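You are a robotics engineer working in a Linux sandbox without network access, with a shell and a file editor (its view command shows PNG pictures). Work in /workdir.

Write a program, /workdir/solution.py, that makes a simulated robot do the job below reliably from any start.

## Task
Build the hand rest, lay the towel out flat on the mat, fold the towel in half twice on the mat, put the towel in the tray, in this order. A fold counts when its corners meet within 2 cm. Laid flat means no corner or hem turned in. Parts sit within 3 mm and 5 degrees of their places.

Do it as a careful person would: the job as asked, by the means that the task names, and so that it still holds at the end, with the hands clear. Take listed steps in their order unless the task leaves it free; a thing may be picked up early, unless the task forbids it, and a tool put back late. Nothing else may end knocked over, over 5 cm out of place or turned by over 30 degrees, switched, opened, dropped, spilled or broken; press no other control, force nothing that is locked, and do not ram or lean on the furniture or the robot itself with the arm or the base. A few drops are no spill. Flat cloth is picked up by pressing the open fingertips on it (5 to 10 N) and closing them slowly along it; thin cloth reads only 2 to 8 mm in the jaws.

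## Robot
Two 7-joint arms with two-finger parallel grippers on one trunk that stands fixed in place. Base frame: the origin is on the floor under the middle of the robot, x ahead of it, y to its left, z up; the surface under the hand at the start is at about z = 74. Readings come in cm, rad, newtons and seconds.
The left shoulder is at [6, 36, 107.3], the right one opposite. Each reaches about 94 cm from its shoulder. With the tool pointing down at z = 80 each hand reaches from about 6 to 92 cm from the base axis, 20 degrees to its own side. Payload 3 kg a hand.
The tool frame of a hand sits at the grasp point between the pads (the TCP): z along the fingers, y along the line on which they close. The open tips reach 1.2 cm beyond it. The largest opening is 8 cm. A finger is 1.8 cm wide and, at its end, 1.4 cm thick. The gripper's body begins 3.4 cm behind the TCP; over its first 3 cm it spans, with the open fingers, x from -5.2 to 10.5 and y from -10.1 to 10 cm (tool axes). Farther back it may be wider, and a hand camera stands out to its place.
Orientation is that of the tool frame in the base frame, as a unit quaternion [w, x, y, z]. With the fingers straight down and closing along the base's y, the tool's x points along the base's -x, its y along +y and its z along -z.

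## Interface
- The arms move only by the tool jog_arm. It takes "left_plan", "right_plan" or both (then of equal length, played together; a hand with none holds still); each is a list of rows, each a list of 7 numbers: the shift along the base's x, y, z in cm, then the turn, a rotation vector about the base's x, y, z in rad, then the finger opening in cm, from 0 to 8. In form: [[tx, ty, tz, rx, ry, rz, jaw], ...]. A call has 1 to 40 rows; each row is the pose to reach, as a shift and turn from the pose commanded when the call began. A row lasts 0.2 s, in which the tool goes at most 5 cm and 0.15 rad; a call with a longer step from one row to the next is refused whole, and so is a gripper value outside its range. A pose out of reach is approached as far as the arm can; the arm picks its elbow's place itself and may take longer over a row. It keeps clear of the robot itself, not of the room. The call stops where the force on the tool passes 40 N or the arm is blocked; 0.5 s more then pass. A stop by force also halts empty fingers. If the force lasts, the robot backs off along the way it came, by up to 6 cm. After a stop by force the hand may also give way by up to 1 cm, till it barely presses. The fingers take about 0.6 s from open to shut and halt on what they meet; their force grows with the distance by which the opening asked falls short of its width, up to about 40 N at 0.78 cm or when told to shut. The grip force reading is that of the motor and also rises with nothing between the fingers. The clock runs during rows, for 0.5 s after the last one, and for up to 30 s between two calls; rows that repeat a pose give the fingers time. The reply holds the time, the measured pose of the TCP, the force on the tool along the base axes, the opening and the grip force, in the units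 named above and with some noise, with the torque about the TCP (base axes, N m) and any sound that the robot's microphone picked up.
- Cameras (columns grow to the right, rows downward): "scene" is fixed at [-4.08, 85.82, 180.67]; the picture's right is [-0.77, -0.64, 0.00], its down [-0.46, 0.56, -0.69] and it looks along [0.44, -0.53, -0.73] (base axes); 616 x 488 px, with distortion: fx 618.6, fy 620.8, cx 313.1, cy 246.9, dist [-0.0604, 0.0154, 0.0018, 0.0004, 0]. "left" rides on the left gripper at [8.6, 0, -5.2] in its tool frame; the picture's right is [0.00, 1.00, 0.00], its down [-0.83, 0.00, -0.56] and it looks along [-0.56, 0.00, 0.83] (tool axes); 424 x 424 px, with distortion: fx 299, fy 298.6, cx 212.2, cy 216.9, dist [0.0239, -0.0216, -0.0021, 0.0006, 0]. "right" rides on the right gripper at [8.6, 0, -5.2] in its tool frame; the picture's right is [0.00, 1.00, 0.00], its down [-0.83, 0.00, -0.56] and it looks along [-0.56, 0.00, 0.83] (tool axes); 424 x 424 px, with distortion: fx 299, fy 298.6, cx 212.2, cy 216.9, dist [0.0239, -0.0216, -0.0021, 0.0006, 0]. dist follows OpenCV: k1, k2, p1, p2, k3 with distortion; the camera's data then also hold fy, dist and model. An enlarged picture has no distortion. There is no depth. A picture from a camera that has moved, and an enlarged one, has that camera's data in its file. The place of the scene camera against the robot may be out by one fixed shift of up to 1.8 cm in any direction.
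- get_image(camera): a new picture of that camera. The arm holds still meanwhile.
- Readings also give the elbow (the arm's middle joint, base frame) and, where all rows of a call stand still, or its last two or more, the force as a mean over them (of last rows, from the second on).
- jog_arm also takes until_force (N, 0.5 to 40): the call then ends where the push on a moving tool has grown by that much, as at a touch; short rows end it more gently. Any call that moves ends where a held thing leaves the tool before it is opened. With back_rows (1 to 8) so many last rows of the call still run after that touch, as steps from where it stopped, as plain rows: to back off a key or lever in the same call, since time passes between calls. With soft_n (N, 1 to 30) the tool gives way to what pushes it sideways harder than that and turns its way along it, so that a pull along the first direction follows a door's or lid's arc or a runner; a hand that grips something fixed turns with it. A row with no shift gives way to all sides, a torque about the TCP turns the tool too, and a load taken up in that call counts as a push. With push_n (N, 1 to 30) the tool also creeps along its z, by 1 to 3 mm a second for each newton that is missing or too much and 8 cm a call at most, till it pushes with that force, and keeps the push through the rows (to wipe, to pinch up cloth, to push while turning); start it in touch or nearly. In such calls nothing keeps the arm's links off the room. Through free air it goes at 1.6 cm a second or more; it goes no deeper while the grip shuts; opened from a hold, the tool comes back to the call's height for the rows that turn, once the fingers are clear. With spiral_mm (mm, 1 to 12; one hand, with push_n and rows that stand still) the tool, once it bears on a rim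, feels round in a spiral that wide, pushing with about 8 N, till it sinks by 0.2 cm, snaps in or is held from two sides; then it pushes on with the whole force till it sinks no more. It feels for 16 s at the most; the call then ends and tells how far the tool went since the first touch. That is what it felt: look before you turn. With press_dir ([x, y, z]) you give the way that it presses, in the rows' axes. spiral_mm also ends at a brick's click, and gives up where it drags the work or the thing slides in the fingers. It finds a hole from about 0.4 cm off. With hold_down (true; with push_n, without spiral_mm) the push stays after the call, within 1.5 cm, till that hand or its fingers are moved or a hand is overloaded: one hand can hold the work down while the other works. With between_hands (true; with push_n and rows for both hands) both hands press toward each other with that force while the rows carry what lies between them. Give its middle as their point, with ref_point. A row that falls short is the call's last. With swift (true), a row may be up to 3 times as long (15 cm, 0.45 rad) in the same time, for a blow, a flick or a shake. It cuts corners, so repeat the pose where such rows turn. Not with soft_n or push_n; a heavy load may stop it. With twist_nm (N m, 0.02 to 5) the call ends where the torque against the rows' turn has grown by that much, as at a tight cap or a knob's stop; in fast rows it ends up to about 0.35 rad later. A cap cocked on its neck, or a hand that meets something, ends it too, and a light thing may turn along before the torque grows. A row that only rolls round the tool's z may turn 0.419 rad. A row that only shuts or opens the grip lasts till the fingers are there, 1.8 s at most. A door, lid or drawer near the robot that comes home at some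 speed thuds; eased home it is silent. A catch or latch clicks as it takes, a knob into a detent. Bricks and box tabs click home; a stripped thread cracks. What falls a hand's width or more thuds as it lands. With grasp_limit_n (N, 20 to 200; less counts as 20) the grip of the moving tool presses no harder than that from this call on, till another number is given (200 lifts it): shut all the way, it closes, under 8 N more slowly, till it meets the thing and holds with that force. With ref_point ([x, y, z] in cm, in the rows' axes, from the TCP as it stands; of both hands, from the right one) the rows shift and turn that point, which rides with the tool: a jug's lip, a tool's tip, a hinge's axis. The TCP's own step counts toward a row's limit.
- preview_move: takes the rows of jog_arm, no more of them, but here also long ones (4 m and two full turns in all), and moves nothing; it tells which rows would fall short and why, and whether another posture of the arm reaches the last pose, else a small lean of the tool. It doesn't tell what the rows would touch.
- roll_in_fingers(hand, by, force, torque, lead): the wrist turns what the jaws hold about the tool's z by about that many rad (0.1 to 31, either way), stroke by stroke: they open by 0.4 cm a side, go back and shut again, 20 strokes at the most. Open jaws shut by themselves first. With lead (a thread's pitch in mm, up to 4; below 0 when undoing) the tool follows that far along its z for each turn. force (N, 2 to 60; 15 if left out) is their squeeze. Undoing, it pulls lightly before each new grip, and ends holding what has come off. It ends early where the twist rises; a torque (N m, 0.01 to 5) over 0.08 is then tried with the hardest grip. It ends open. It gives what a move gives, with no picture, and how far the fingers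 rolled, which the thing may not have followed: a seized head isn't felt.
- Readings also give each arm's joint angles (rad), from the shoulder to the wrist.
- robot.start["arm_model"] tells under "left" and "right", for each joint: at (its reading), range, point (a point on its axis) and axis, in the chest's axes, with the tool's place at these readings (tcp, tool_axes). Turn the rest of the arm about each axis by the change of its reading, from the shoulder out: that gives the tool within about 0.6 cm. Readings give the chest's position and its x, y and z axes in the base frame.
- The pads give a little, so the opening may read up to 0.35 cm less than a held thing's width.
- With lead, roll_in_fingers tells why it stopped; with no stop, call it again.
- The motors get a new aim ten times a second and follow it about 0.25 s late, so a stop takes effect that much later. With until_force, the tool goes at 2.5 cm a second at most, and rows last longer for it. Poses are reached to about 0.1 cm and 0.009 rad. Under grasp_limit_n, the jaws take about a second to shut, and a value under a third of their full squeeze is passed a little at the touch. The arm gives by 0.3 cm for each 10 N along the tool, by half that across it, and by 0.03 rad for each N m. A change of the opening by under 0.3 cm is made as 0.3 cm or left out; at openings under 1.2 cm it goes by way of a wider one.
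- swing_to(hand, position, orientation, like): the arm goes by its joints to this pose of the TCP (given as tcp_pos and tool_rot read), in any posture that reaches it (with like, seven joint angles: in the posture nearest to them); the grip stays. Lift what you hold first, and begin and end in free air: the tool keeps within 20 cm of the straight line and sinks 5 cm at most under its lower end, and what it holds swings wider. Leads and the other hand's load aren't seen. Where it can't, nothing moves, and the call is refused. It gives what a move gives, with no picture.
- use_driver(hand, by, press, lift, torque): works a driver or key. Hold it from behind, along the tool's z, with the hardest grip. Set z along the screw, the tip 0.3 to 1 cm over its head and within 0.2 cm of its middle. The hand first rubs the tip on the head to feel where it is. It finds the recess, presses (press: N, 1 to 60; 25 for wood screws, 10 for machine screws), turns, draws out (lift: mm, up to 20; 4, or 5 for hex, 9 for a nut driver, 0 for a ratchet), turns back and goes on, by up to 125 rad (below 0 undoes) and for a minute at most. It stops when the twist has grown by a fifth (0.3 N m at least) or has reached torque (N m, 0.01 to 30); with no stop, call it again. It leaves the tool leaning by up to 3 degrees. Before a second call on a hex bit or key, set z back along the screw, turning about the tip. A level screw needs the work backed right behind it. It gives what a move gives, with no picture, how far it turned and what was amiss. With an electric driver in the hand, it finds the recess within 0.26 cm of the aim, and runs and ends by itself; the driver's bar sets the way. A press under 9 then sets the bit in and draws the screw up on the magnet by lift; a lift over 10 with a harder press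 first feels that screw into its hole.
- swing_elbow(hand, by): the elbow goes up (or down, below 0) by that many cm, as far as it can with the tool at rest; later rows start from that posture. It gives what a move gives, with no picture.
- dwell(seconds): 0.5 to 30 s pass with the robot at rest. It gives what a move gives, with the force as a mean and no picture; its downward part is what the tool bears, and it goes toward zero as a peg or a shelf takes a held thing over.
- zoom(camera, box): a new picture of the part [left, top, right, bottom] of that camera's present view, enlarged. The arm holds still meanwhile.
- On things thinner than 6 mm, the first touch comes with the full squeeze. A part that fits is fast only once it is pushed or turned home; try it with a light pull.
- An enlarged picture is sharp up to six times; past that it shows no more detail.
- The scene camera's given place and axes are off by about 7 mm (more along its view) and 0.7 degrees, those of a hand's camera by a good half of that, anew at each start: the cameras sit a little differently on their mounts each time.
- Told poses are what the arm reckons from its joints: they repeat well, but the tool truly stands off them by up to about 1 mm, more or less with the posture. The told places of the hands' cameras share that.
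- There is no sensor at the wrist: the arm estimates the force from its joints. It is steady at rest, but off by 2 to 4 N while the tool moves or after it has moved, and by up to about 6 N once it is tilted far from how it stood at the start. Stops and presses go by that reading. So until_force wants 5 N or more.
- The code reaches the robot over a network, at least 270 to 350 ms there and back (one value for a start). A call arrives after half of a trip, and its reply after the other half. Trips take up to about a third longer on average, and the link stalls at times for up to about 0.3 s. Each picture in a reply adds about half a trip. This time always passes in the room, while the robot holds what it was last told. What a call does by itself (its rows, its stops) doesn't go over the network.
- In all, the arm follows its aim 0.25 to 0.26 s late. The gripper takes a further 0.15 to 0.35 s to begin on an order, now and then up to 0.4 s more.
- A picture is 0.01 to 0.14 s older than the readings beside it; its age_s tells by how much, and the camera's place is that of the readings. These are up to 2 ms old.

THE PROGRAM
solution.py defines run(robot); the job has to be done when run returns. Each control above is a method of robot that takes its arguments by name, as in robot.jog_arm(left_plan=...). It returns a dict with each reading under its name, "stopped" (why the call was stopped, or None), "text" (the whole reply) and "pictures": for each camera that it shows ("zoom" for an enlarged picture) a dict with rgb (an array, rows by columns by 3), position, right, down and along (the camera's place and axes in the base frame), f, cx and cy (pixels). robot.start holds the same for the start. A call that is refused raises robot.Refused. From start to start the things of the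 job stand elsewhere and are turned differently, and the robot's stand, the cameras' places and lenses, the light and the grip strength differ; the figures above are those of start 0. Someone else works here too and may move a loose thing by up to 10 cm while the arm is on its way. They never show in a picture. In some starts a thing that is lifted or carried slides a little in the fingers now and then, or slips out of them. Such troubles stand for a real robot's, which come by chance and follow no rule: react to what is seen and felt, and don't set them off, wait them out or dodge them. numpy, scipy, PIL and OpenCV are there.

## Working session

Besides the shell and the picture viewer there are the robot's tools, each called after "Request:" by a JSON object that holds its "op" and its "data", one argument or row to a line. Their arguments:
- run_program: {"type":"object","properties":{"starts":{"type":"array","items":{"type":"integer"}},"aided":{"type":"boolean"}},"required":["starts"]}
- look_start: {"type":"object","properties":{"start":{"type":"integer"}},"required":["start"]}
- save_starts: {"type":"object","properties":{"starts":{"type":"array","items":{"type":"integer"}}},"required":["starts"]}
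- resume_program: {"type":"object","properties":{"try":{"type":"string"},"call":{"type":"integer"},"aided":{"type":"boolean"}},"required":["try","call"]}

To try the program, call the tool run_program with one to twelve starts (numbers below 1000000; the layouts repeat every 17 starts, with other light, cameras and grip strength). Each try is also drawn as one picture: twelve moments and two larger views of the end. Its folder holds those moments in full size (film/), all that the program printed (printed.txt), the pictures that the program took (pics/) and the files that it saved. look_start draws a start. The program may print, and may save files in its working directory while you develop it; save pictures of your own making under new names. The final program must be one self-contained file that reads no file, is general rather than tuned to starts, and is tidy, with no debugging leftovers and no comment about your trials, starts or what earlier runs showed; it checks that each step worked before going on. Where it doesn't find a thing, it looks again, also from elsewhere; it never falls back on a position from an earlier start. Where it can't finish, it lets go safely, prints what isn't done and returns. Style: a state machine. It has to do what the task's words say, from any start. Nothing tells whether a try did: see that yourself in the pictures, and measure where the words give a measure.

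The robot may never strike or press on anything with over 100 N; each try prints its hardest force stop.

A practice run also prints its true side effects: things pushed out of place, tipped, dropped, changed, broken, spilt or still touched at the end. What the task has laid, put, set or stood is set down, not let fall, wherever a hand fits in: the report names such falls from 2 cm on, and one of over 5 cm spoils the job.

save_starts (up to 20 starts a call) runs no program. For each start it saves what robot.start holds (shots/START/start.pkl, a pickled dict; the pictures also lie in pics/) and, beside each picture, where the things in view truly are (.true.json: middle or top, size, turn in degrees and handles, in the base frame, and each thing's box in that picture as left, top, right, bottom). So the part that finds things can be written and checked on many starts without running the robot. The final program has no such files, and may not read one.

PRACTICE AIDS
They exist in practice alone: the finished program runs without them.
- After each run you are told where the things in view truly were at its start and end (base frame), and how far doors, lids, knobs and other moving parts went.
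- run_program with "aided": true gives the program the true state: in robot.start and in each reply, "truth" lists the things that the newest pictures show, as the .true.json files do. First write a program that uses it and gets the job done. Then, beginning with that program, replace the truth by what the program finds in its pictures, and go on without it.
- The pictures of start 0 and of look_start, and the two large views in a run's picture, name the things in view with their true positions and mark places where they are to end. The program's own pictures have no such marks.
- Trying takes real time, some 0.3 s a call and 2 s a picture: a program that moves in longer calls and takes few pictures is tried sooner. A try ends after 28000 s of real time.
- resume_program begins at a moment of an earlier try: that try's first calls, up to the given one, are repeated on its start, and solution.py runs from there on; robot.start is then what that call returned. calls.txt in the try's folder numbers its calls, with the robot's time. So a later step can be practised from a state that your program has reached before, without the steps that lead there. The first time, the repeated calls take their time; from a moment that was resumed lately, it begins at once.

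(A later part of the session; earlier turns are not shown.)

Request:
{"op": "run_program", "data": {
  "starts": [100,101,102,103,104,105,106,107,108,109,110,111]
}}

```text
start 100: the program ran to its end; ended at 879 s after 384 calls; force stops 0; side effects: none; picture: runs/049_start100/film.png
truly, at the start (base frame, cm): hand rest foot middle [67.9, 23.3, 75.4], turned 106.0 degrees; hand rest leg middle [38.9, 15.8, 77.1], turned -156.0 degrees; hand rest leg middle [36.8, 31.6, 77.1], turned 30.0 degrees; hand rest cradle middle [46.2, 23.4, 75.3], turned -90.0 degrees; hand rest cushion middle [55.6, 25.2, 75.5], turned -96.0 degrees; towel middle [76.0, -32.6, 76.0], its own corners [[67.4, -39.6, 74.7], [75.1, -30.2, 74.2], [70.7, -27.9, 76.7], [87.9, -38.5, 74.6]], 32% lying open; mat top [53.5, -7.6, 74.2], turned 90.0 degrees; tray top [48.1, -38.3, 74.4], turned -95.0 degrees; tray middle [48.1, -38.3, 75.1], turned -95.0 degrees; hand rest leaflet middle [92.1, 9.2, 87.3], turned -91.0 degrees
truly, at the end (base frame, cm): hand rest foot middle [62.4, 30.4, 75.4], turned 18.0 degrees; hand rest cradle middle [62.4, 30.4, 81.7], turned -161.0 degrees; hand rest cushion middle [62.5, 30.4, 83.7], turned -161.0 degrees; towel middle [48.1, -37.7, 75.6], its own corners [[41.9, -30.0, 75.3], [41.1, -30.3, 75.9], [41.1, -31.3, 76.5], [41.8, -30.2, 74.7]], 26% lying open; mat top [53.5, -7.6, 74.2], turned 90.0 degrees; tray top [48.1, -38.3, 74.4], turned -95.0 degrees; tray middle [48.1, -38.3, 75.1], turned -95.0 degrees
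truly, parts that move: light switch rocker turns from -7 (shut) to 7 (open) degrees: 7 at the start, 7 to 7 on the way, 7 at the end; door lever turns from 0 (shut) to 40 (open) degrees: -0 at the start, -0 to -0 on the way, -0 at the end
Looking again: the cradle has been moved
The job is done.

start 101: the program ran to its end; ended at 965 s after 444 calls; force stops 0; side effects: none; picture: runs/049_start101/film.png
truly, at the start (base frame, cm): hand rest foot middle [64.5, 29.4, 75.4], turned -96.0 degrees; hand rest leg middle [38.1, 37.1, 77.1], turned 139.0 degrees; hand rest leg middle [37.5, 21.2, 77.1], turned -6.0 degrees; hand rest cradle middle [46.2, 27.9, 75.3], turned -89.0 degrees; hand rest cushion middle [53.8, 30.0, 75.5], turned -89.0 degrees; towel middle [72.3, -34.1, 75.9], its own corners [[63.5, -42.5, 75.8], [69.9, -32.2, 74.3], [64.6, -22.2, 75.2], [88.1, -36.9, 74.5]], 40% lying open; mat top [53.5, -2.6, 74.2], turned 90.0 degrees; tray middle [46.3, -34.0, 75.1], turned -91.0 degrees; hand rest leaflet middle [85.2, 18.4, 87.3], turned -95.0 degrees
truly, at the end (base frame, cm): hand rest foot middle [62.3, 35.5, 75.4], turned -162.0 degrees; hand rest leg middle [68.8, 37.6, 78.5], turned 73.0 degrees; hand rest leg middle [55.9, 33.3, 78.5], turned -70.0 degrees; hand rest cradle middle [62.3, 35.5, 81.7], turned -161.0 degrees; hand rest cushion middle [62.2, 35.5, 83.7], turned -161.0 degrees; towel middle [46.2, -33.6, 75.6], its own corners [[39.2, -27.0, 76.4], [39.9, -26.2, 74.7], [40.1, -25.8, 75.5], [39.3, -26.5, 75.5]], 26% lying open; mat top [53.5, -2.6, 74.2], turned 90.0 degrees; tray top [46.3, -34.0, 74.4], turned -91.0 degrees; tray middle [46.3, -34.0, 75.1], turned -91.0 degrees
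truly, parts that move: light switch rocker turns from -7 (shut) to 7 (open) degrees: 7 at the start, 7 to 7 on the way, 7 at the end
Looking again: stopped in row 18 (right hand): the held thing left the tool; the commanded pose is now the measured one
The job is done.

start 102: the program ran to its end; ended at 906 s after 398 calls; force stops 0; side effects: none; picture: runs/049_start102/film.png
truly, at the start (base frame, cm): hand rest foot middle [67.7, 39.2, 75.4], turned 112.0 degrees; hand rest leg middle [37.1, 35.9, 77.1], turned -129.0 degrees; hand rest leg middle [49.1, 50.5, 77.1], turned -24.0 degrees; hand rest cradle middle [46.1, 36.1, 75.3], turned 99.0 degrees; hand rest cushion middle [55.4, 37.7, 75.5], turned -90.0 degrees; towel middle [73.8, -25.1, 76.2], its own corners [[65.0, -31.0, 74.7], [72.4, -21.8, 74.3], [71.6, -10.2, 75.7], [85.7, -30.1, 74.8]], 34% lying open; mat top [53.5, 7.4, 74.2], turned 90.0 degrees; tray top [45.8, -25.0, 74.4], turned -93.0 degrees; tray middle [45.8, -25.0, 75.1], turned -93.0 degrees
truly, at the end (base frame, cm): hand rest foot middle [62.4, 45.5, 75.4], turned 18.0 degrees; hand rest leg middle [68.8, 47.7, 78.5], turned 140.0 degrees; hand rest leg middle [55.9, 43.4, 78.5], turned -116.0 degrees; hand rest cradle middle [62.4, 45.5, 81.7], turned 18.0 degrees; hand rest cushion middle [62.3, 45.5, 83.7], turned -162.0 degrees; towel middle [45.5, -25.0, 75.7], its own corners [[38.4, -17.5, 75.8], [38.3, -18.7, 77.1], [38.8, -18.0, 74.7], [38.9, -17.6, 75.2]], 27% lying open; mat top [53.5, 7.4, 74.2], turned 90.0 degrees; tray top [45.8, -25.0, 74.4], turned -93.0 degrees
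truly, parts that move: light switch rocker turns from -7 (shut) to 7 (open) degrees: 7 at the start, 7 to 7 on the way, 7 at the end
The job is done.

start 103: the program ran to its end; ended at 1175 s after 499 calls; force stops 2, the hardest at 45 N; side effects: none; picture: runs/049_start103/film.png
truly, at the start (base frame, cm): hand rest foot middle [64.4, 28.5, 75.4], turned -90.0 degrees; hand rest leg middle [37.5, 34.6, 77.1], turned 75.0 degrees; hand rest leg middle [37.3, 18.7, 77.1], turned -68.0 degrees; hand rest cradle middle [47.0, 28.7, 75.3], turned -93.0 degrees; hand rest cushion middle [55.8, 29.7, 75.5], turned -85.0 degrees; towel middle [77.6, -28.8, 76.1], its own corners [[70.6, -37.5, 76.2], [75.8, -26.9, 74.2], [70.7, -23.9, 74.8], [82.7, -33.2, 77.6]], 27% lying open; mat top [53.5, -2.6, 74.2], turned 90.0 degrees; tray top [46.6, -34.2, 74.4], turned -91.0 degrees; tray middle [46.6, -34.2, 75.1], turned -91.0 degrees
truly, at the end (base frame, cm): hand rest foot middle [62.6, 35.0, 75.4], turned -161.0 degrees; hand rest leg middle [69.1, 37.3, 78.5], turned 12.0 degrees; hand rest leg middle [56.2, 32.9, 78.5], turned -128.0 degrees; hand rest cradle middle [62.7, 35.1, 81.7], turned -161.0 degrees; hand rest cushion middle [62.8, 35.1, 83.7], turned -161.0 degrees; towel middle [46.5, -34.5, 75.6], its own corners [[39.9, -27.0, 75.2], [39.1, -27.7, 75.5], [39.1, -28.2, 76.4], [39.6, -27.5, 74.7]], 26% lying open; mat top [53.5, -2.6, 74.2], turned 90.0 degrees; tray top [46.6, -34.2, 74.4], turned -91.0 degrees; tray middle [46.6, -34.2, 75.1], turned -91.0 degrees
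truly, parts that move: light switch rocker turns from -7 (shut) to 7 (open) degrees: 7 at the start, 7 to 7 on the way, 7 at the end; door lever turns from 0 (shut) to 40 (open) degrees: -0 at the start, -0 to -0 on the way, -0 at the end
Looking again: stopped in row 8 (left hand): the force on the tool passed its limit at 45 N (the readings are from after the stop); the commanded pose is now the measured one
Looking again: the cradle does not go into its place
Looking again: the cushion does not go into its place
The job is done.

start 104: the program ran to its end; ended at 1589 s after 682 calls; force stops 1, the hardest at 40 N; side effects: none; picture: runs/049_start104/film.png
truly, at the start (base frame, cm): hand rest foot middle [59.9, 25.0, 75.4], turned -85.0 degrees; hand rest leg middle [29.7, 30.0, 77.1], turned -113.0 degrees; hand rest leg middle [32.2, 13.2, 77.1], turned -89.0 degrees; hand rest cradle middle [39.5, 26.4, 75.3], turned 110.0 degrees; hand rest cushion middle [51.1, 25.8, 75.5], turned -90.0 degrees; towel middle [69.5, -41.5, 76.1], its own corners [[63.6, -51.1, 77.2], [67.3, -39.6, 74.3], [63.7, -37.3, 74.5], [76.0, -46.3, 77.4]], 27% lying open; mat top [48.5, -7.6, 74.2], turned 90.0 degrees; tray top [41.7, -38.3, 74.4], turned -96.0 degrees; hand rest leaflet middle [79.3, 1.2, 87.3], turned -86.0 degrees; tray middle [41.7, -38.3, 75.1], turned -96.0 degrees; light switch rocker middle [98.4, 20.0, 119.3], turned to 7.0 degrees (shut -7.0, open 7.0)
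truly, at the end (base frame, cm): hand rest foot middle [57.3, 30.4, 75.4], turned -161.0 degrees; hand rest leg middle [63.7, 32.6, 78.5], turned 173.0 degrees; hand rest leg middle [50.8, 28.2, 78.5], turned -163.0 degrees; hand rest cradle middle [57.2, 30.4, 81.7], turned 19.0 degrees; hand rest cushion middle [57.1, 30.4, 83.7], turned -160.0 degrees; towel middle [41.6, -37.6, 75.6], its own corners [[35.2, -30.7, 76.5], [35.7, -30.0, 74.7], [35.8, -29.5, 75.3], [35.4, -29.6, 76.1]], 26% lying open; mat top [48.5, -7.6, 74.2], turned 90.0 degrees; tray top [41.7, -38.3, 74.4], turned -96.0 degrees; tray middle [41.7, -38.3, 75.1], turned -96.0 degrees
truly, parts that move: light switch rocker turns from -7 (shut) to 7 (open) degrees: 7 at the start, 7 to 7 on the way, 7 at the end
Looking again: the fingers found nothing to press on
The job is done.

start 105: the program ran to its end; ended at 700 s after 311 calls; force stops 0; side effects: none; picture: runs/049_start105/film.png
truly, at the start (base frame, cm): hand rest foot middle [66.9, 39.7, 75.4], turned 82.0 degrees; hand rest leg middle [38.3, 39.9, 77.1], turned -93.0 degrees; hand rest leg middle [36.8, 35.5, 77.1], turned -175.0 degrees; hand rest cradle middle [45.3, 37.9, 75.3], turned -96.0 degrees; hand rest cushion middle [56.2, 36.3, 75.5], turned -92.0 degrees; towel middle [66.9, -26.7, 76.4], its own corners [[60.0, -35.3, 74.3], [61.4, -26.7, 75.2], [66.8, -13.1, 74.9], [80.4, -32.9, 74.3]], 36% lying open; mat top [53.5, 7.4, 74.2], turned 90.0 degrees; tray top [50.4, -22.8, 74.4], turned -89.0 degrees; tray middle [50.4, -22.8, 75.1], turned -89.0 degrees; hand rest leaflet middle [91.6, 23.4, 87.3], turned -90.0 degrees
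truly, at the end (base frame, cm): hand rest foot middle [62.3, 45.3, 75.4], turned 19.0 degrees; hand rest leg middle [68.7, 47.5, 78.5], turned 178.0 degrees; hand rest leg middle [55.8, 43.2, 78.5], turned 123.0 degrees; hand rest cradle middle [62.2, 45.3, 81.7], turned -161.0 degrees; hand rest cushion middle [62.1, 45.3, 83.7], turned -161.0 degrees; towel middle [50.2, -22.3, 75.6], its own corners [[43.5, -15.1, 75.2], [42.5, -15.3, 75.5], [42.9, -16.1, 76.5], [43.6, -15.3, 74.7]], 26% lying open; mat top [53.5, 7.4, 74.2], turned 90.0 degrees; tray top [50.4, -22.8, 74.4], turned -89.0 degrees
The job is done.

start 106: the program ran to its end; ended at 2205 s after 929 calls; force stops 0; side effects: none; picture: runs/049_start106/film.png
truly, at the start (base frame, cm): hand rest foot middle [71.9, 32.4, 75.5], turned 71.0 degrees; hand rest leg middle [38.8, 27.4, 77.1], turned -44.0 degrees; hand rest leg middle [36.8, 38.9, 77.1], turned 43.0 degrees; hand rest cradle middle [46.2, 37.3, 75.3], turned -87.0 degrees; hand rest cushion middle [57.7, 40.3, 75.5], turned -70.0 degrees; towel middle [68.0, -17.7, 76.0], its own corners [[58.9, -26.4, 75.1], [66.2, -15.4, 74.3], [60.0, -7.9, 74.7], [83.4, -20.2, 74.3]], 35% lying open; mat top [53.5, 7.4, 74.2], turned 90.0 degrees; tray top [45.4, -25.1, 74.4], turned -88.0 degrees; tray middle [45.4, -25.1, 75.1], turned -88.0 degrees
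truly, at the end (base frame, cm): hand rest foot middle [62.6, 44.9, 75.4], turned 15.0 degrees; hand rest leg middle [69.2, 46.7, 78.5], turned -102.0 degrees; hand rest leg middle [56.0, 43.2, 78.5], turned -13.0 degrees; hand rest cradle middle [62.6, 45.0, 81.7], turned -165.0 degrees; hand rest cushion middle [62.5, 45.0, 83.7], turned -165.0 degrees; towel middle [45.5, -24.5, 75.6], its own corners [[38.6, -18.1, 77.2], [38.7, -17.5, 74.7], [39.0, -17.3, 75.4], [38.2, -17.1, 75.7]], 26% lying open; mat top [53.5, 7.4, 74.2], turned 90.0 degrees; tray top [45.4, -25.1, 74.4], turned -88.0 degrees
truly, parts that move: light switch rocker turns from -7 (shut) to 7 (open) degrees: 7 at the start, 7 to 7 on the way, 7 at the end
Looking again: the cradle has been moved
Looking again: stopped in row 5 (left hand): the held thing left the tool; the commanded pose is now the measured one
Looking again: stopped in row 7 (right hand): the held thing left the tool; the commanded pose is now the measured one
Looking again: the pinch did not take the edge
Looking again: the pinch did not take the edge
Looking again: the pinch did not take the edge
The job is done.

start 107: the program ran to its end; ended at 823 s after 376 calls; force stops 1, the hardest at 40 N; side effects: none; picture: runs/049_start107/film.png
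truly, at the start (base frame, cm): hand rest foot middle [64.3, 38.1, 75.4], turned 89.0 degrees; hand rest leg middle [40.8, 46.3, 77.1], turned -41.0 degrees; hand rest leg middle [34.9, 48.2, 77.1], turned 3.0 degrees; hand rest cradle middle [44.1, 31.7, 75.4], turned 111.0 degrees; hand rest cushion middle [55.1, 40.6, 75.5], turned -87.0 degrees; towel middle [74.0, -23.3, 75.8], its own corners [[65.6, -32.3, 77.4], [71.8, -21.5, 74.2], [67.5, -9.2, 74.6], [88.3, -25.0, 74.6]], 40% lying open; mat top [53.5, 7.4, 74.2], turned 90.0 degrees; tray top [49.7, -24.4, 74.4], turned -94.0 degrees; tray middle [49.7, -24.4, 75.1], turned -94.0 degrees
truly, at the end (base frame, cm): hand rest foot middle [62.5, 45.2, 75.4], turned 18.0 degrees; hand rest leg middle [56.1, 43.1, 78.5], turned -110.0 degrees; hand rest leg middle [69.0, 47.4, 78.5], turned -63.0 degrees; hand rest cradle middle [62.6, 45.2, 81.7], turned 18.0 degrees; hand rest cushion middle [62.6, 45.1, 83.7], turned -162.0 degrees; towel middle [49.2, -24.2, 75.7], its own corners [[42.0, -17.0, 75.8], [42.2, -18.0, 77.2], [42.4, -17.2, 74.7], [42.5, -16.9, 75.3]], 27% lying open; mat top [53.5, 7.4, 74.2], turned 90.0 degrees; tray top [49.7, -24.4, 74.4], turned -94.0 degrees
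The job is done.

start 108: the program ran to its end; ended at 820 s after 388 calls; force stops 0; side effects: none; picture: runs/049_start108/film.png
truly, at the start (base frame, cm): hand rest foot middle [61.8, 20.3, 75.4], turned -89.0 degrees; hand rest leg middle [37.5, 24.8, 77.1], turned 108.0 degrees; hand rest leg middle [40.5, 30.2, 77.1], turned 66.0 degrees; hand rest cradle middle [38.2, 9.5, 75.4], turned -86.0 degrees; hand rest cushion middle [52.6, 17.2, 75.5], turned 82.0 degrees; towel middle [72.7, -38.1, 76.0], its own corners [[64.7, -46.0, 75.2], [69.9, -35.7, 74.3], [66.3, -35.2, 74.6], [85.2, -36.5, 74.3]], 29% lying open; mat top [48.5, -12.6, 74.2], turned 90.0 degrees; tray top [47.4, -43.9, 74.4], turned -94.0 degrees; hand rest leaflet middle [82.2, 6.0, 87.3], turned -75.0 degrees; tray middle [47.4, -43.9, 75.1], turned -94.0 degrees
truly, at the end (base frame, cm): hand rest foot middle [57.7, 25.4, 75.4], turned -162.0 degrees; hand rest leg middle [64.1, 27.6, 78.5], turned 36.0 degrees; hand rest leg middle [51.2, 23.2, 78.5], turned -18.0 degrees; hand rest cradle middle [57.7, 25.5, 81.7], turned -161.0 degrees; hand rest cushion middle [57.8, 25.5, 83.7], turned 19.0 degrees; towel middle [47.3, -44.4, 75.6], its own corners [[41.3, -36.6, 75.2], [40.8, -36.3, 75.7], [40.7, -37.6, 76.5], [41.2, -36.7, 74.7]], 26% lying open; mat top [48.5, -12.6, 74.2], turned 90.0 degrees; tray top [47.4, -43.9, 74.4], turned -94.0 degrees; tray middle [47.4, -43.9, 75.1], turned -94.0 degrees
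The job is done.

start 109: the program ran to its end; ended at 772 s after 355 calls; force stops 0; side effects: none; picture: runs/049_start109/film.png
truly, at the start (base frame, cm): hand rest foot middle [65.0, 22.9, 75.4], turned -90.0 degrees; hand rest leg middle [38.2, 21.7, 77.1], turned 93.0 degrees; hand rest leg middle [72.5, 13.1, 77.1], turned 106.0 degrees; hand rest cradle middle [47.1, 25.0, 75.3], turned -104.0 degrees; hand rest cushion middle [56.3, 23.1, 75.5], turned 89.0 degrees; towel middle [71.0, -41.3, 76.0], its own corners [[62.2, -46.8, 74.3], [69.4, -38.7, 74.2], [68.0, -26.6, 74.4], [84.1, -46.3, 74.5]], 37% lying open; mat top [53.5, -7.6, 74.2], turned 90.0 degrees; tray top [45.7, -39.0, 74.4], turned -92.0 degrees; tray middle [45.7, -39.0, 75.1], turned -92.0 degrees
truly, at the end (base frame, cm): hand rest foot middle [62.4, 30.3, 75.4], turned -162.0 degrees; hand rest leg middle [55.9, 28.1, 78.5], turned 24.0 degrees; hand rest leg middle [68.8, 32.5, 78.5], turned 37.0 degrees; hand rest cradle middle [62.4, 30.2, 81.7], turned -161.0 degrees; hand rest cushion middle [62.4, 30.2, 83.7], turned 19.0 degrees; towel middle [45.5, -38.5, 75.6], its own corners [[38.5, -31.8, 74.7], [38.6, -31.3, 75.4], [38.4, -31.3, 76.0], [38.4, -32.5, 77.1]], 26% lying open; mat top [53.5, -7.6, 74.2], turned 90.0 degrees; tray top [45.7, -39.0, 74.4], turned -92.0 degrees; tray middle [45.7, -39.0, 75.1], turned -92.0 degrees
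truly, parts that move: light switch rocker turns from -7 (shut) to 7 (open) degrees: 7 at the start, 7 to 7 on the way, 7 at the end
The job is done.

start 110: the program ran to its end; ended at 1461 s after 615 calls; force stops 3, the hardest at 40 N; side effects: none; picture: runs/049_start110/film.png
truly, at the start (base frame, cm): hand rest foot middle [62.8, 21.6, 75.4], turned -95.0 degrees; hand rest leg middle [33.7, 13.6, 77.1], turned 62.0 degrees; hand rest leg middle [32.9, 29.4, 77.1], turned 78.0 degrees; hand rest cradle middle [40.6, 22.9, 75.3], turned -94.0 degrees; hand rest cushion middle [50.4, 21.3, 75.5], turned -99.0 degrees; towel middle [63.9, -34.4, 75.8], its own corners [[55.4, -47.8, 74.3], [61.5, -32.7, 74.2], [56.8, -19.7, 74.5], [77.2, -37.4, 74.3]], 45% lying open; mat top [48.5, -7.6, 74.2], turned 90.0 degrees; tray top [43.0, -40.1, 74.4], turned -92.0 degrees; tray middle [43.0, -40.1, 75.1], turned -92.0 degrees; hand rest leaflet middle [82.1, 5.1, 87.3], turned -96.0 degrees
truly, at the end (base frame, cm): hand rest foot middle [57.4, 30.6, 75.4], turned -162.0 degrees; hand rest leg middle [51.0, 28.4, 78.5], turned -4.0 degrees; hand rest leg middle [63.8, 32.8, 78.5], turned 13.0 degrees; hand rest cradle middle [57.4, 30.6, 81.7], turned -161.0 degrees; hand rest cushion middle [57.5, 30.7, 83.7], turned -161.0 degrees; towel middle [42.8, -39.4, 75.6], its own corners [[36.1, -31.9, 75.3], [36.0, -32.5, 74.7], [35.7, -32.8, 76.7], [35.7, -32.0, 75.8]], 26% lying open; mat top [48.5, -7.6, 74.2], turned 90.0 degrees; tray top [43.0, -40.1, 74.4], turned -92.0 degrees; tray middle [43.0, -40.1, 75.1], turned -92.0 degrees
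Looking again: the pinch did not take the edge
Looking again: the pinch did not take the edge
The job is done.

start 111: the program ran to its end; ended at 853 s after 376 calls; force stops 1, the hardest at 40 N; side effects: none; picture: runs/049_start111/film.png
truly, at the start (base frame, cm): hand rest foot middle [67.3, 24.2, 75.4], turned -95.0 degrees; hand rest leg middle [43.4, 28.9, 77.1], turned -60.0 degrees; hand rest leg middle [34.6, 22.6, 77.1], turned 171.0 degrees; hand rest cradle middle [39.1, 13.0, 75.4], turned 165.0 degrees; hand rest cushion middle [50.5, 27.3, 75.5], turned 85.0 degrees; towel middle [67.0, -33.9, 76.1], its own corners [[57.1, -39.8, 74.8], [66.2, -31.4, 74.2], [61.2, -27.8, 76.2], [79.7, -39.6, 74.8]], 32% lying open; mat top [48.5, -7.6, 74.2], turned 90.0 degrees; tray top [41.8, -38.0, 74.4], turned -90.0 degrees; tray middle [41.8, -38.0, 75.1], turned -90.0 degrees; hand rest leaflet middle [84.3, 12.9, 87.3], turned -86.0 degrees
truly, at the end (base frame, cm): hand rest foot middle [57.6, 30.4, 75.4], turned -162.0 degrees; hand rest leg middle [64.1, 32.5, 78.5], turned -127.0 degrees; hand rest leg middle [51.2, 28.3, 78.5], turned 105.0 degrees; hand rest cradle middle [57.6, 30.5, 81.7], turned 18.0 degrees; hand rest cushion middle [57.7, 30.5, 83.7], turned 19.0 degrees; towel middle [41.5, -37.2, 75.7], its own corners [[34.1, -30.7, 74.7], [34.3, -30.4, 75.5], [33.9, -30.3, 76.1], [34.0, -31.6, 77.3]], 26% lying open; mat top [48.5, -7.6, 74.2], turned 90.0 degrees; tray top [41.8, -38.0, 74.4], turned -90.0 degrees; tray middle [41.8, -38.0, 75.1], turned -90.0 degrees
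The job is done.
```

```bash
cd /workdir && cmp solution.py final_v1.py && echo same
cat > tmp/r49.py <<'E'
import numpy as np, itertools
D={100:([[41.9,-30.0,75.3],[41.1,-30.3,75.9],[41.1,-31.3,76.5],[41.8,-30.2,74.7]],(48.1,-38.3,-95)),
101:([[39.2,-27.0,76.4],[39.9,-26.2,74.7],[40.1,-25.8,75.5],[39.3,-26.5,75.5]],(46.3,-34,-91)),
102:([[38.4,-17.5,75.8],[38.3,-18.7,77.1],[38.8,-18.0,74.7],[38.9,-17.6,75.2]],(45.8,-25,-93)),
103:([[39.9,-27.0,75.2],[39.1,-27.7,75.5],[39.1,-28.2,76.4],[39.6,-27.5,74.7]],(46.6,-34.2,-91)),
104:([[35.2,-30.7,76.5],[35.7,-30.0,74.7],[35.8,-29.5,75.3],[35.4,-29.6,76.1]],(41.7,-38.3,-96)),
105:([[43.5,-15.1,75.2],[42.5,-15.3,75.5],[42.9,-16.1,76.5],[43.6,-15.3,74.7]],(50.4,-22.8,-89)),
106:([[38.6,-18.1,77.2],[38.7,-17.5,74.7],[39.0,-17.3,75.4],[38.2,-17.1,75.7]],(45.4,-25.1,-88)),
107:([[42.0,-17.0,75.8],[42.2,-18.0,77.2],[42.4,-17.2,74.7],[42.5,-16.9,75.3]],(49.7,-24.4,-94)),
108:([[41.3,-36.6,75.2],[40.8,-36.3,75.7],[40.7,-37.6,76.5],[41.2,-36.7,74.7]],(47.4,-43.9,-94)),
109:([[38.5,-31.8,74.7],[38.6,-31.3,75.4],[38.4,-31.3,76.0],[38.4,-32.5,77.1]],(45.7,-39,-92)),
110:([[36.1,-31.9,75.3],[36.0,-32.5,74.7],[35.7,-32.8,76.7],[35.7,-32.0,75.8]],(43,-40.1,-92)),
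111:([[34.1,-30.7,74.7],[34.3,-30.4,75.5],[33.9,-30.3,76.1],[34.0,-31.6,77.3]],(41.8,-38,-90))}
for k,(c,t) in D.items():
    c=np.array(c); a=np.radians(t[2]); R=np.array([[np.cos(a),np.sin(a)],[-np.sin(a),np.cos(a)]])
    xy=max(np.linalg.norm(p[:2]-q[:2]) for p,q in itertools.combinations(c,2)); d3=max(np.linalg.norm(p-q) for p,q in itertools.combinations(c,2))
    m=np.linalg.norm(c-c.mean(0),axis=1).max()
    print(k,'plan %.2f  3D %.2f  from mean %.2f  tray reach %.1f'%(xy,d3,m,np.abs((c[:,:2]-t[:2])@R.T).max()))
E
python3 tmp/r49.py; ls runs/049_start100 runs/049_start100/film
```

```text
same
100 plan 1.53  3D 2.22  from mean 1.29  tray reach 7.7
101 plan 1.50  3D 2.00  from mean 1.16  tray reach 8.1
102 plan 1.25  3D 2.55  from mean 1.62  tray reach 7.8
103 plan 1.44  3D 1.91  from mean 1.17  tray reach 7.6
104 plan 1.34  3D 1.99  from mean 1.18  tray reach 8.1
105 plan 1.17  3D 2.09  from mean 1.23  tray reach 7.8
106 plan 1.08  3D 2.57  from mean 1.57  tray reach 8.2
107 plan 1.14  3D 2.63  from mean 1.62  tray reach 8.2
108 plan 1.30  3D 2.07  from mean 1.30  tray reach 7.1
109 plan 1.22  3D 2.50  from mean 1.52  tray reach 7.6
110 plan 0.98  3D 2.04  from mean 1.20  tray reach 8.0
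111 plan 1.30  3D 2.75  from mean 1.64  tray reach 7.9
runs/049_start100:
calls.txt
film
film.png
pics
printed.txt
solution.py

runs/049_start100/film:
00_0s.png
01_30s.png
02_54s.png
03_100s.png
04_149s.png
05_198s.png
06_292s.png
07_369s.png
08_512s.png
09_708s.png
10_787s.png
11_879s.png
```

View /workdir/runs/049_start100/film.png

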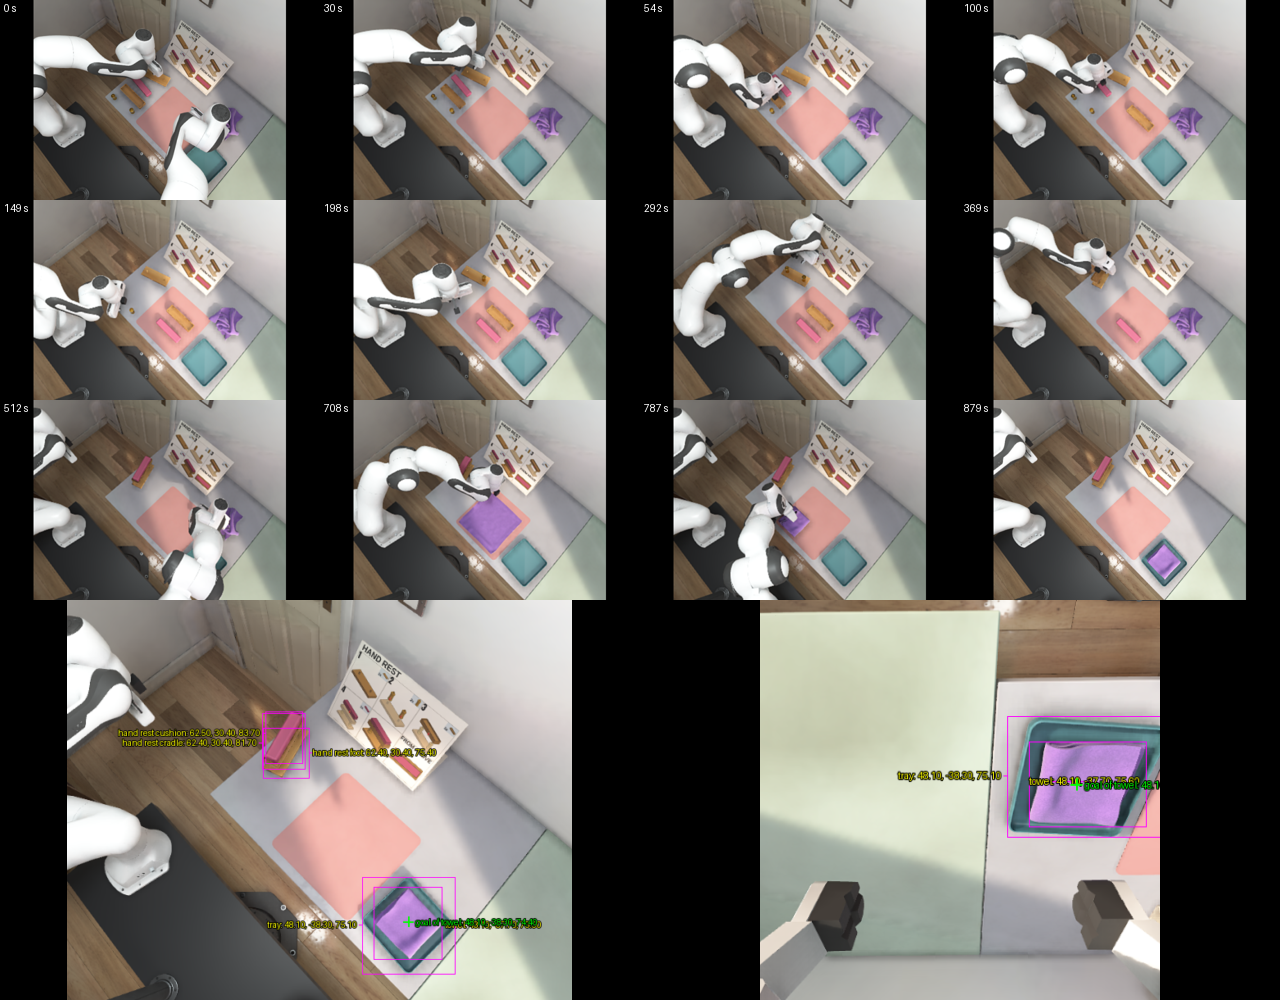

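```bash
cd /workdir; ls exp | head -100; cat exp/k0.py
```

```text
d1.py
e1.py
e10.py
e11.py
e12.py
e2.py
e3.py
e4.py
e5.py
e6.py
e7.py
e8.py
e9.py
f2.py
f3.py
g0.py
g1.py
h0.py
h1.py
h2.py
h3.py
h4.py
h5.py
harness.py
k0.py
k1.py
p1.py
p2.py
rig0.py
t_all.py
t_rest.py
t_stow.py
t_survey.py
def own(D): return np.array(D.towel()['own_corners'])
def setup(robot,mat,tray):
    bench=Bench(robot); bench.mat=vec(mat,74,0); rig=bench.rig; D=Dev(rig); f=Folder(bench); f.tray=vec(tray[:2],74,tray[2]); f.towel=bench.on_mat(-8,8); f.note=D.tnote
    whole=dict(rgb=np.zeros((424,424,3)),f=299.,cx=212.,cy=216.); robot.start['pictures']=dict(left=whole,right=whole)
    return bench,rig,D,f
class Lab:
    def __init__(s,D,f): s.D=D; s.f=f; s.rig=D.rig; s.rig.look('right'); s.ids=np.argsort(own(D)[:,2]); s.show('start')
    def show(s,tag):
        s.rig.look('right'); C=s.C=own(s.D)[s.ids]
        print(tag,' '.join('(%.1f %.1f %.1f)'%tuple(p-C[0]) for p in C[1:]),'z0 %.1f'%C[0,2],'max3 %.1f'%max(dist(a,b) for a in C for b in C))
    def side(s):
        rig=s.rig; p=s.C[0]; rig.rise('right',CRUISE); rig.go('right',jaw=8.0)
        rig.look_at('right',vec(p[:2]+(4,0),76),20,0.9,1.2,vec(p[:2]+(3,-2),76.5)+box((-5,5),(-5,5),(-3,4)))
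    def near(s):
        rig=s.rig; p=s.C[0]; rig.rise('right',CRUISE); rig.go('right',jaw=8.0)
        rig.look_at('right',vec(p[:2]+(0,-4),76),20,0.0,1.15,vec(p[:2]+(0,-4),76.5)+box((0,),(-7,7),(-3,4)))
    def crimp(s,edge,inward,pinch,hold=0.0,shut=0.0,lift=0.0,hand='right'):
        rig,inward3=s.rig,vec(inward,0); _,inward,yaw=s.f.aim(hand,edge,inward,pinch)
        inner=vec(edge[:2],MAT_TOP+pinch.dip)+inward3*(pinch.opening-pinch.outside)
        def pose(o):
            o=max(o,pinch.bulk); roll=leaning(-inward,min(0.3,math.asin(pinch.dip/(o+1.4))))
            return inner+roll@(UP*TIP-inward3*o/2),roll@tool_rot(yaw)
        pos,rot=pose(pinch.opening); rig.rise(hand,pos[2]+11)
        rig.travel(3.0,**{hand:[(pos+UP*11,rot,pinch.opening),(pos+UP*5,)]})
        rig.follow({hand:[(pos-2*UP,rot)]},0.4,until_force=6)
        for _ in range(5):
            o=min(rig.width(hand),pinch.opening); pos,rot=pose(o)
            steps=[o]*3+list(np.arange(o-0.35,1.19,-0.35))+[shut]*3
            rows=[vec(pose(k)[0]-pos,rotvec(pose(k)[1]@rot.T),k) for k in steps]
            if not rig.jog({hand:rows},push_n=pinch.force,press_dir=[0,0,-1]): break
        w=rig.width(hand),rig.squeeze(hand)
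        if hold: rig.call('dwell',seconds=hold)
        rig.follow({hand:[(rig.pos(hand)+UP*lift,)]},1.0)
        s.f.holding[hand]=0; s.f.let_go(HANDS,4.0); return w
```

```bash
cd /workdir && cat exp/harness.py exp/t_all.py mk.sh; ls runs | tail -40; ls runs/049_start111/pics | tail -12
```

```text
import json,time
class Dev:
    def __init__(self,rig):
        np.set_printoptions(precision=2,suppress=True,linewidth=250)
        self.LOG=open('log.txt','w'); self.n=0; self.rig=rig; self.shots=[]; self.t0=time.time(); self.state=''
        call=rig.call
        def counted(name,**k):
            r=call(name,**k); self.n+=1
            if r.get('stopped') and 'as much as was asked' not in r['stopped']: self.log('   STOP',self.n,r['stopped'][:110])
            for line in r.get('text','').split('\n'):
                if 'out of reach' in line: self.log('   SHORT',self.n,line[:4],line[55:200])
            if name in('get_image','zoom'):
                h=k['camera']
                self.shots.append(dict(n=self.n,state=self.state,hand=h,width=rig.width(h) if h in HANDS else 0,mount=list(rig.mount.get(h,np.zeros(6))),cast=[float(x) for x in rig.cast.get(h,USUAL_CAST)],truth=r.get('truth'),read={k:v for k,v in rig.read.items() if 'tcp_pos' in k or 'tool_rot' in k or 'width' in k}))
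                json.dump(self.shots,open('shots.json','w'))
            return r
        rig.call=counted
    def log(self,*a): print(*a,file=self.LOG,flush=True)
    def note(self,tag,kind,pose,x):
        tr=''; rig=self.rig
        if kind is not None and tag!='grip' and rig.read.get('truth'):
            ts=[t for t in rig.read['truth'] if 'centre' in t and t['name'].endswith('foot' if kind is FRAME else kind.name.split()[-1])]
            if ts:
                t=min(ts,key=lambda t:dist(t['centre'][:2],pose[:2]))
                tr=f"err {pose[:3]-vec(t['centre'][:2],t['foot_top_z'][0])} {math.degrees(wrap(pose[3]-math.radians(t['yaw']),math.pi))*(kind is not LEG):.1f} tilt {t['tilt']}"
        self.log(' ',self.n,tag,kind.name if kind else '',pose,x if not isinstance(x,float) else round(x,2),tr)
    def towel(self):
        t=[t for t in self.rig.read.get('truth') or [] if t['name']=='towel']
        return t[0] if t else None
    def tnote(self,tag,thing,pose,x):
        t=self.towel(); own=np.array(t['own_corners']) if t else None
        def err(c): return round(float(np.linalg.norm(c.view.on_plane(c.view.project(own),74.63)[:,:2]-c.tip,axis=1).min()),1) if t else None
        if tag=='outline':
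            q=thing.quad()
            self.log(' ',self.n,'outline area',round(thing.area),'open',t and t['lies_open'],'len',x and round(x,1),'sides',sides(q),
                ' '.join(f"(d{c.doubt:.1f} e{err(c)}"+(f" r{dist(c.tip,pose):.0f})" if pose is not None else ")") for c in thing.corners[:5]))
            if t and (t['lies_open']>0.9 or 'check' in self.state): self.log('      own',own.tolist())
            if t and self.state=='look_over' and t['lies_open']>0.9:
                r=own[:,:2]-own[:,:2].mean(0); self.ids=[int(np.argmax(r@w)) for w in ((-1,1),(1,1),(1,-1),(-1,-1))]
        elif tag=='stack':
            f=lambda p:'(%.1f %.1f)'%(p[0],p[1])
            if not t: return self.log(' ',self.n,'stack',self.state[6:],x[0],x[1],'way',f(pose),'seen %.1f'%x[2])
            o=own[self.ids][:,:2]
            if self.state=='check_once': o=o[:2] if x[0]=='left' else o[:1:-1]
            msg=' '.join(f((p-o[0])@thing.axes.T) for p in o[1:])+' max %.1f'%max(dist(a,b) for a in o for b in o)
            self.log(' ',self.n,'stack',self.state[6:],x[0][0],x[1],msg,'seen %.1f'%x[2],'way',f(pose@thing.axes.T),'err',f((thing.top-o[-1])@thing.axes.T))
        elif tag=='piled': self.log(' ',self.n,'piled %.1f'%x,t and 'true %.1f'%(own[:,2].max()-pose))
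        elif tag=='corner':
            e=(pose-own)[np.argmin(np.linalg.norm(own-pose,axis=1))] if t else None
            self.log(' ',self.n,'corner',x,pose,'doubt',round(thing.doubt,1),'err',e)
        else: self.note(tag,thing,pose if pose is not None else '',x)
V={}
def drive(D,job,state,limit,steps):
    rig=D.rig; trace=[]; bad=0
    while state and bad<limit and steps:
        steps-=1; D.state=getattr(state,'func',state).__name__
        D.log(D.state,D.n,rig.read['time_s'],'q3',*[rig.read[h+'_joint angles'][2] for h in HANDS]); trace.append(''.join(w[0] for w in D.state.split('_')) if '_' in D.state else D.state[:2])
        try: state=state()
        except Setback as e:
            D.log('SETBACK',D.n,e); state=job.recover; bad+=1
    D.log('END',state and 'UNFINISHED',D.n,round(rig.read['time_s']),' '.join(trace) if isinstance(job,Folder) else '')
def run(robot):
    bench=Bench(robot); rig=bench.rig; D=Dev(rig); b=Builder(bench); b.note=D.note
    k=int(abs(robot.start['left_tcp_pos'][0])*100)
    V.update(firm=(35,100)[k%2]); D.log('VAR',V)
    drive(D,b,b.begin,6,40)
    f=Folder(bench); f.note=D.tnote
    drive(D,f,f.begin,10,60)
    f.recover()
#!/bin/bash
cd /workdir; cat src/a_base.py src/c_things.py src/c_towel.py src/b_rig.py src/d_rest.py src/e_towel.py "$@" > solution.py; python3 -m py_compile solution.py
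043_start7
044_start0
044_start1
044_start13
044_start14
044_start2
044_start3
044_start4
044_start5
044_start6
044_start7
044_start8
044_start9
045_start17
045_start18
045_start19
045_start20
045_start21
045_start22
045_start27
045_start28
045_start29
045_start31
045_start32
045_start33
046_start22
047_start22
048_start22
049_start100
049_start101
049_start102
049_start103
049_start104
049_start105
049_start106
049_start107
049_start108
049_start109
049_start110
049_start111
412_right.json
412_right.png
417_left.json
417_left.png
419_left.json
419_left.png
422_left.json
422_left.png
424_left.json
424_left.png
426_left.json
426_left.png
```

```bash
cd /workdir && cat exp/k1.py; f=""; for s in 100 101 102 103 104 105 106 107 108 109 110 111; do p=$(ls runs/049_start$s/pics/*_right.png | sort -V | tail -1); f="$f $p"; done; echo $f; python3 - $f <<'E'
import sys
from PIL import Image
ims=[Image.open(p).crop((110,130,320,300)).resize((420,340),Image.LANCZOS) for p in sys.argv[1:]]
M=Image.new('RGB',(420*4,340*3))
for k,i in enumerate(ims): M.paste(i,(420*(k%4),340*(k//4)))
M.save('tmp/a.png')
E
```

```text
def run(robot):
    bench,rig,D,f=setup(robot,(53.5,7.4),(49.7,-24.4,-0.07)); L=Lab(D,f)
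    w=L.crimp(L.C[3],unit(vec(1,-1)),Pinch(3.0,0.4,0.0,5,0.6,0.1),shut=0.0); L.show(f'diag {w}'); L.near()
    f.nudge(L.C[3,:2]+vec(3,-3.5),L.C[0,:2]+vec(0,0.15)-L.C[3,:2]); rig.rise('right',CRUISE); rig.go('right',jaw=8.0); L.show('nudged'); L.near()
runs/049_start100/pics/419_right.png runs/049_start101/pics/485_right.png runs/049_start102/pics/435_right.png runs/049_start103/pics/540_right.png runs/049_start104/pics/733_right.png runs/049_start105/pics/345_right.png runs/049_start106/pics/982_right.png runs/049_start107/pics/412_right.png runs/049_start108/pics/423_right.png runs/049_start109/pics/392_right.png runs/049_start110/pics/662_right.png runs/049_start111/pics/412_right.png
```

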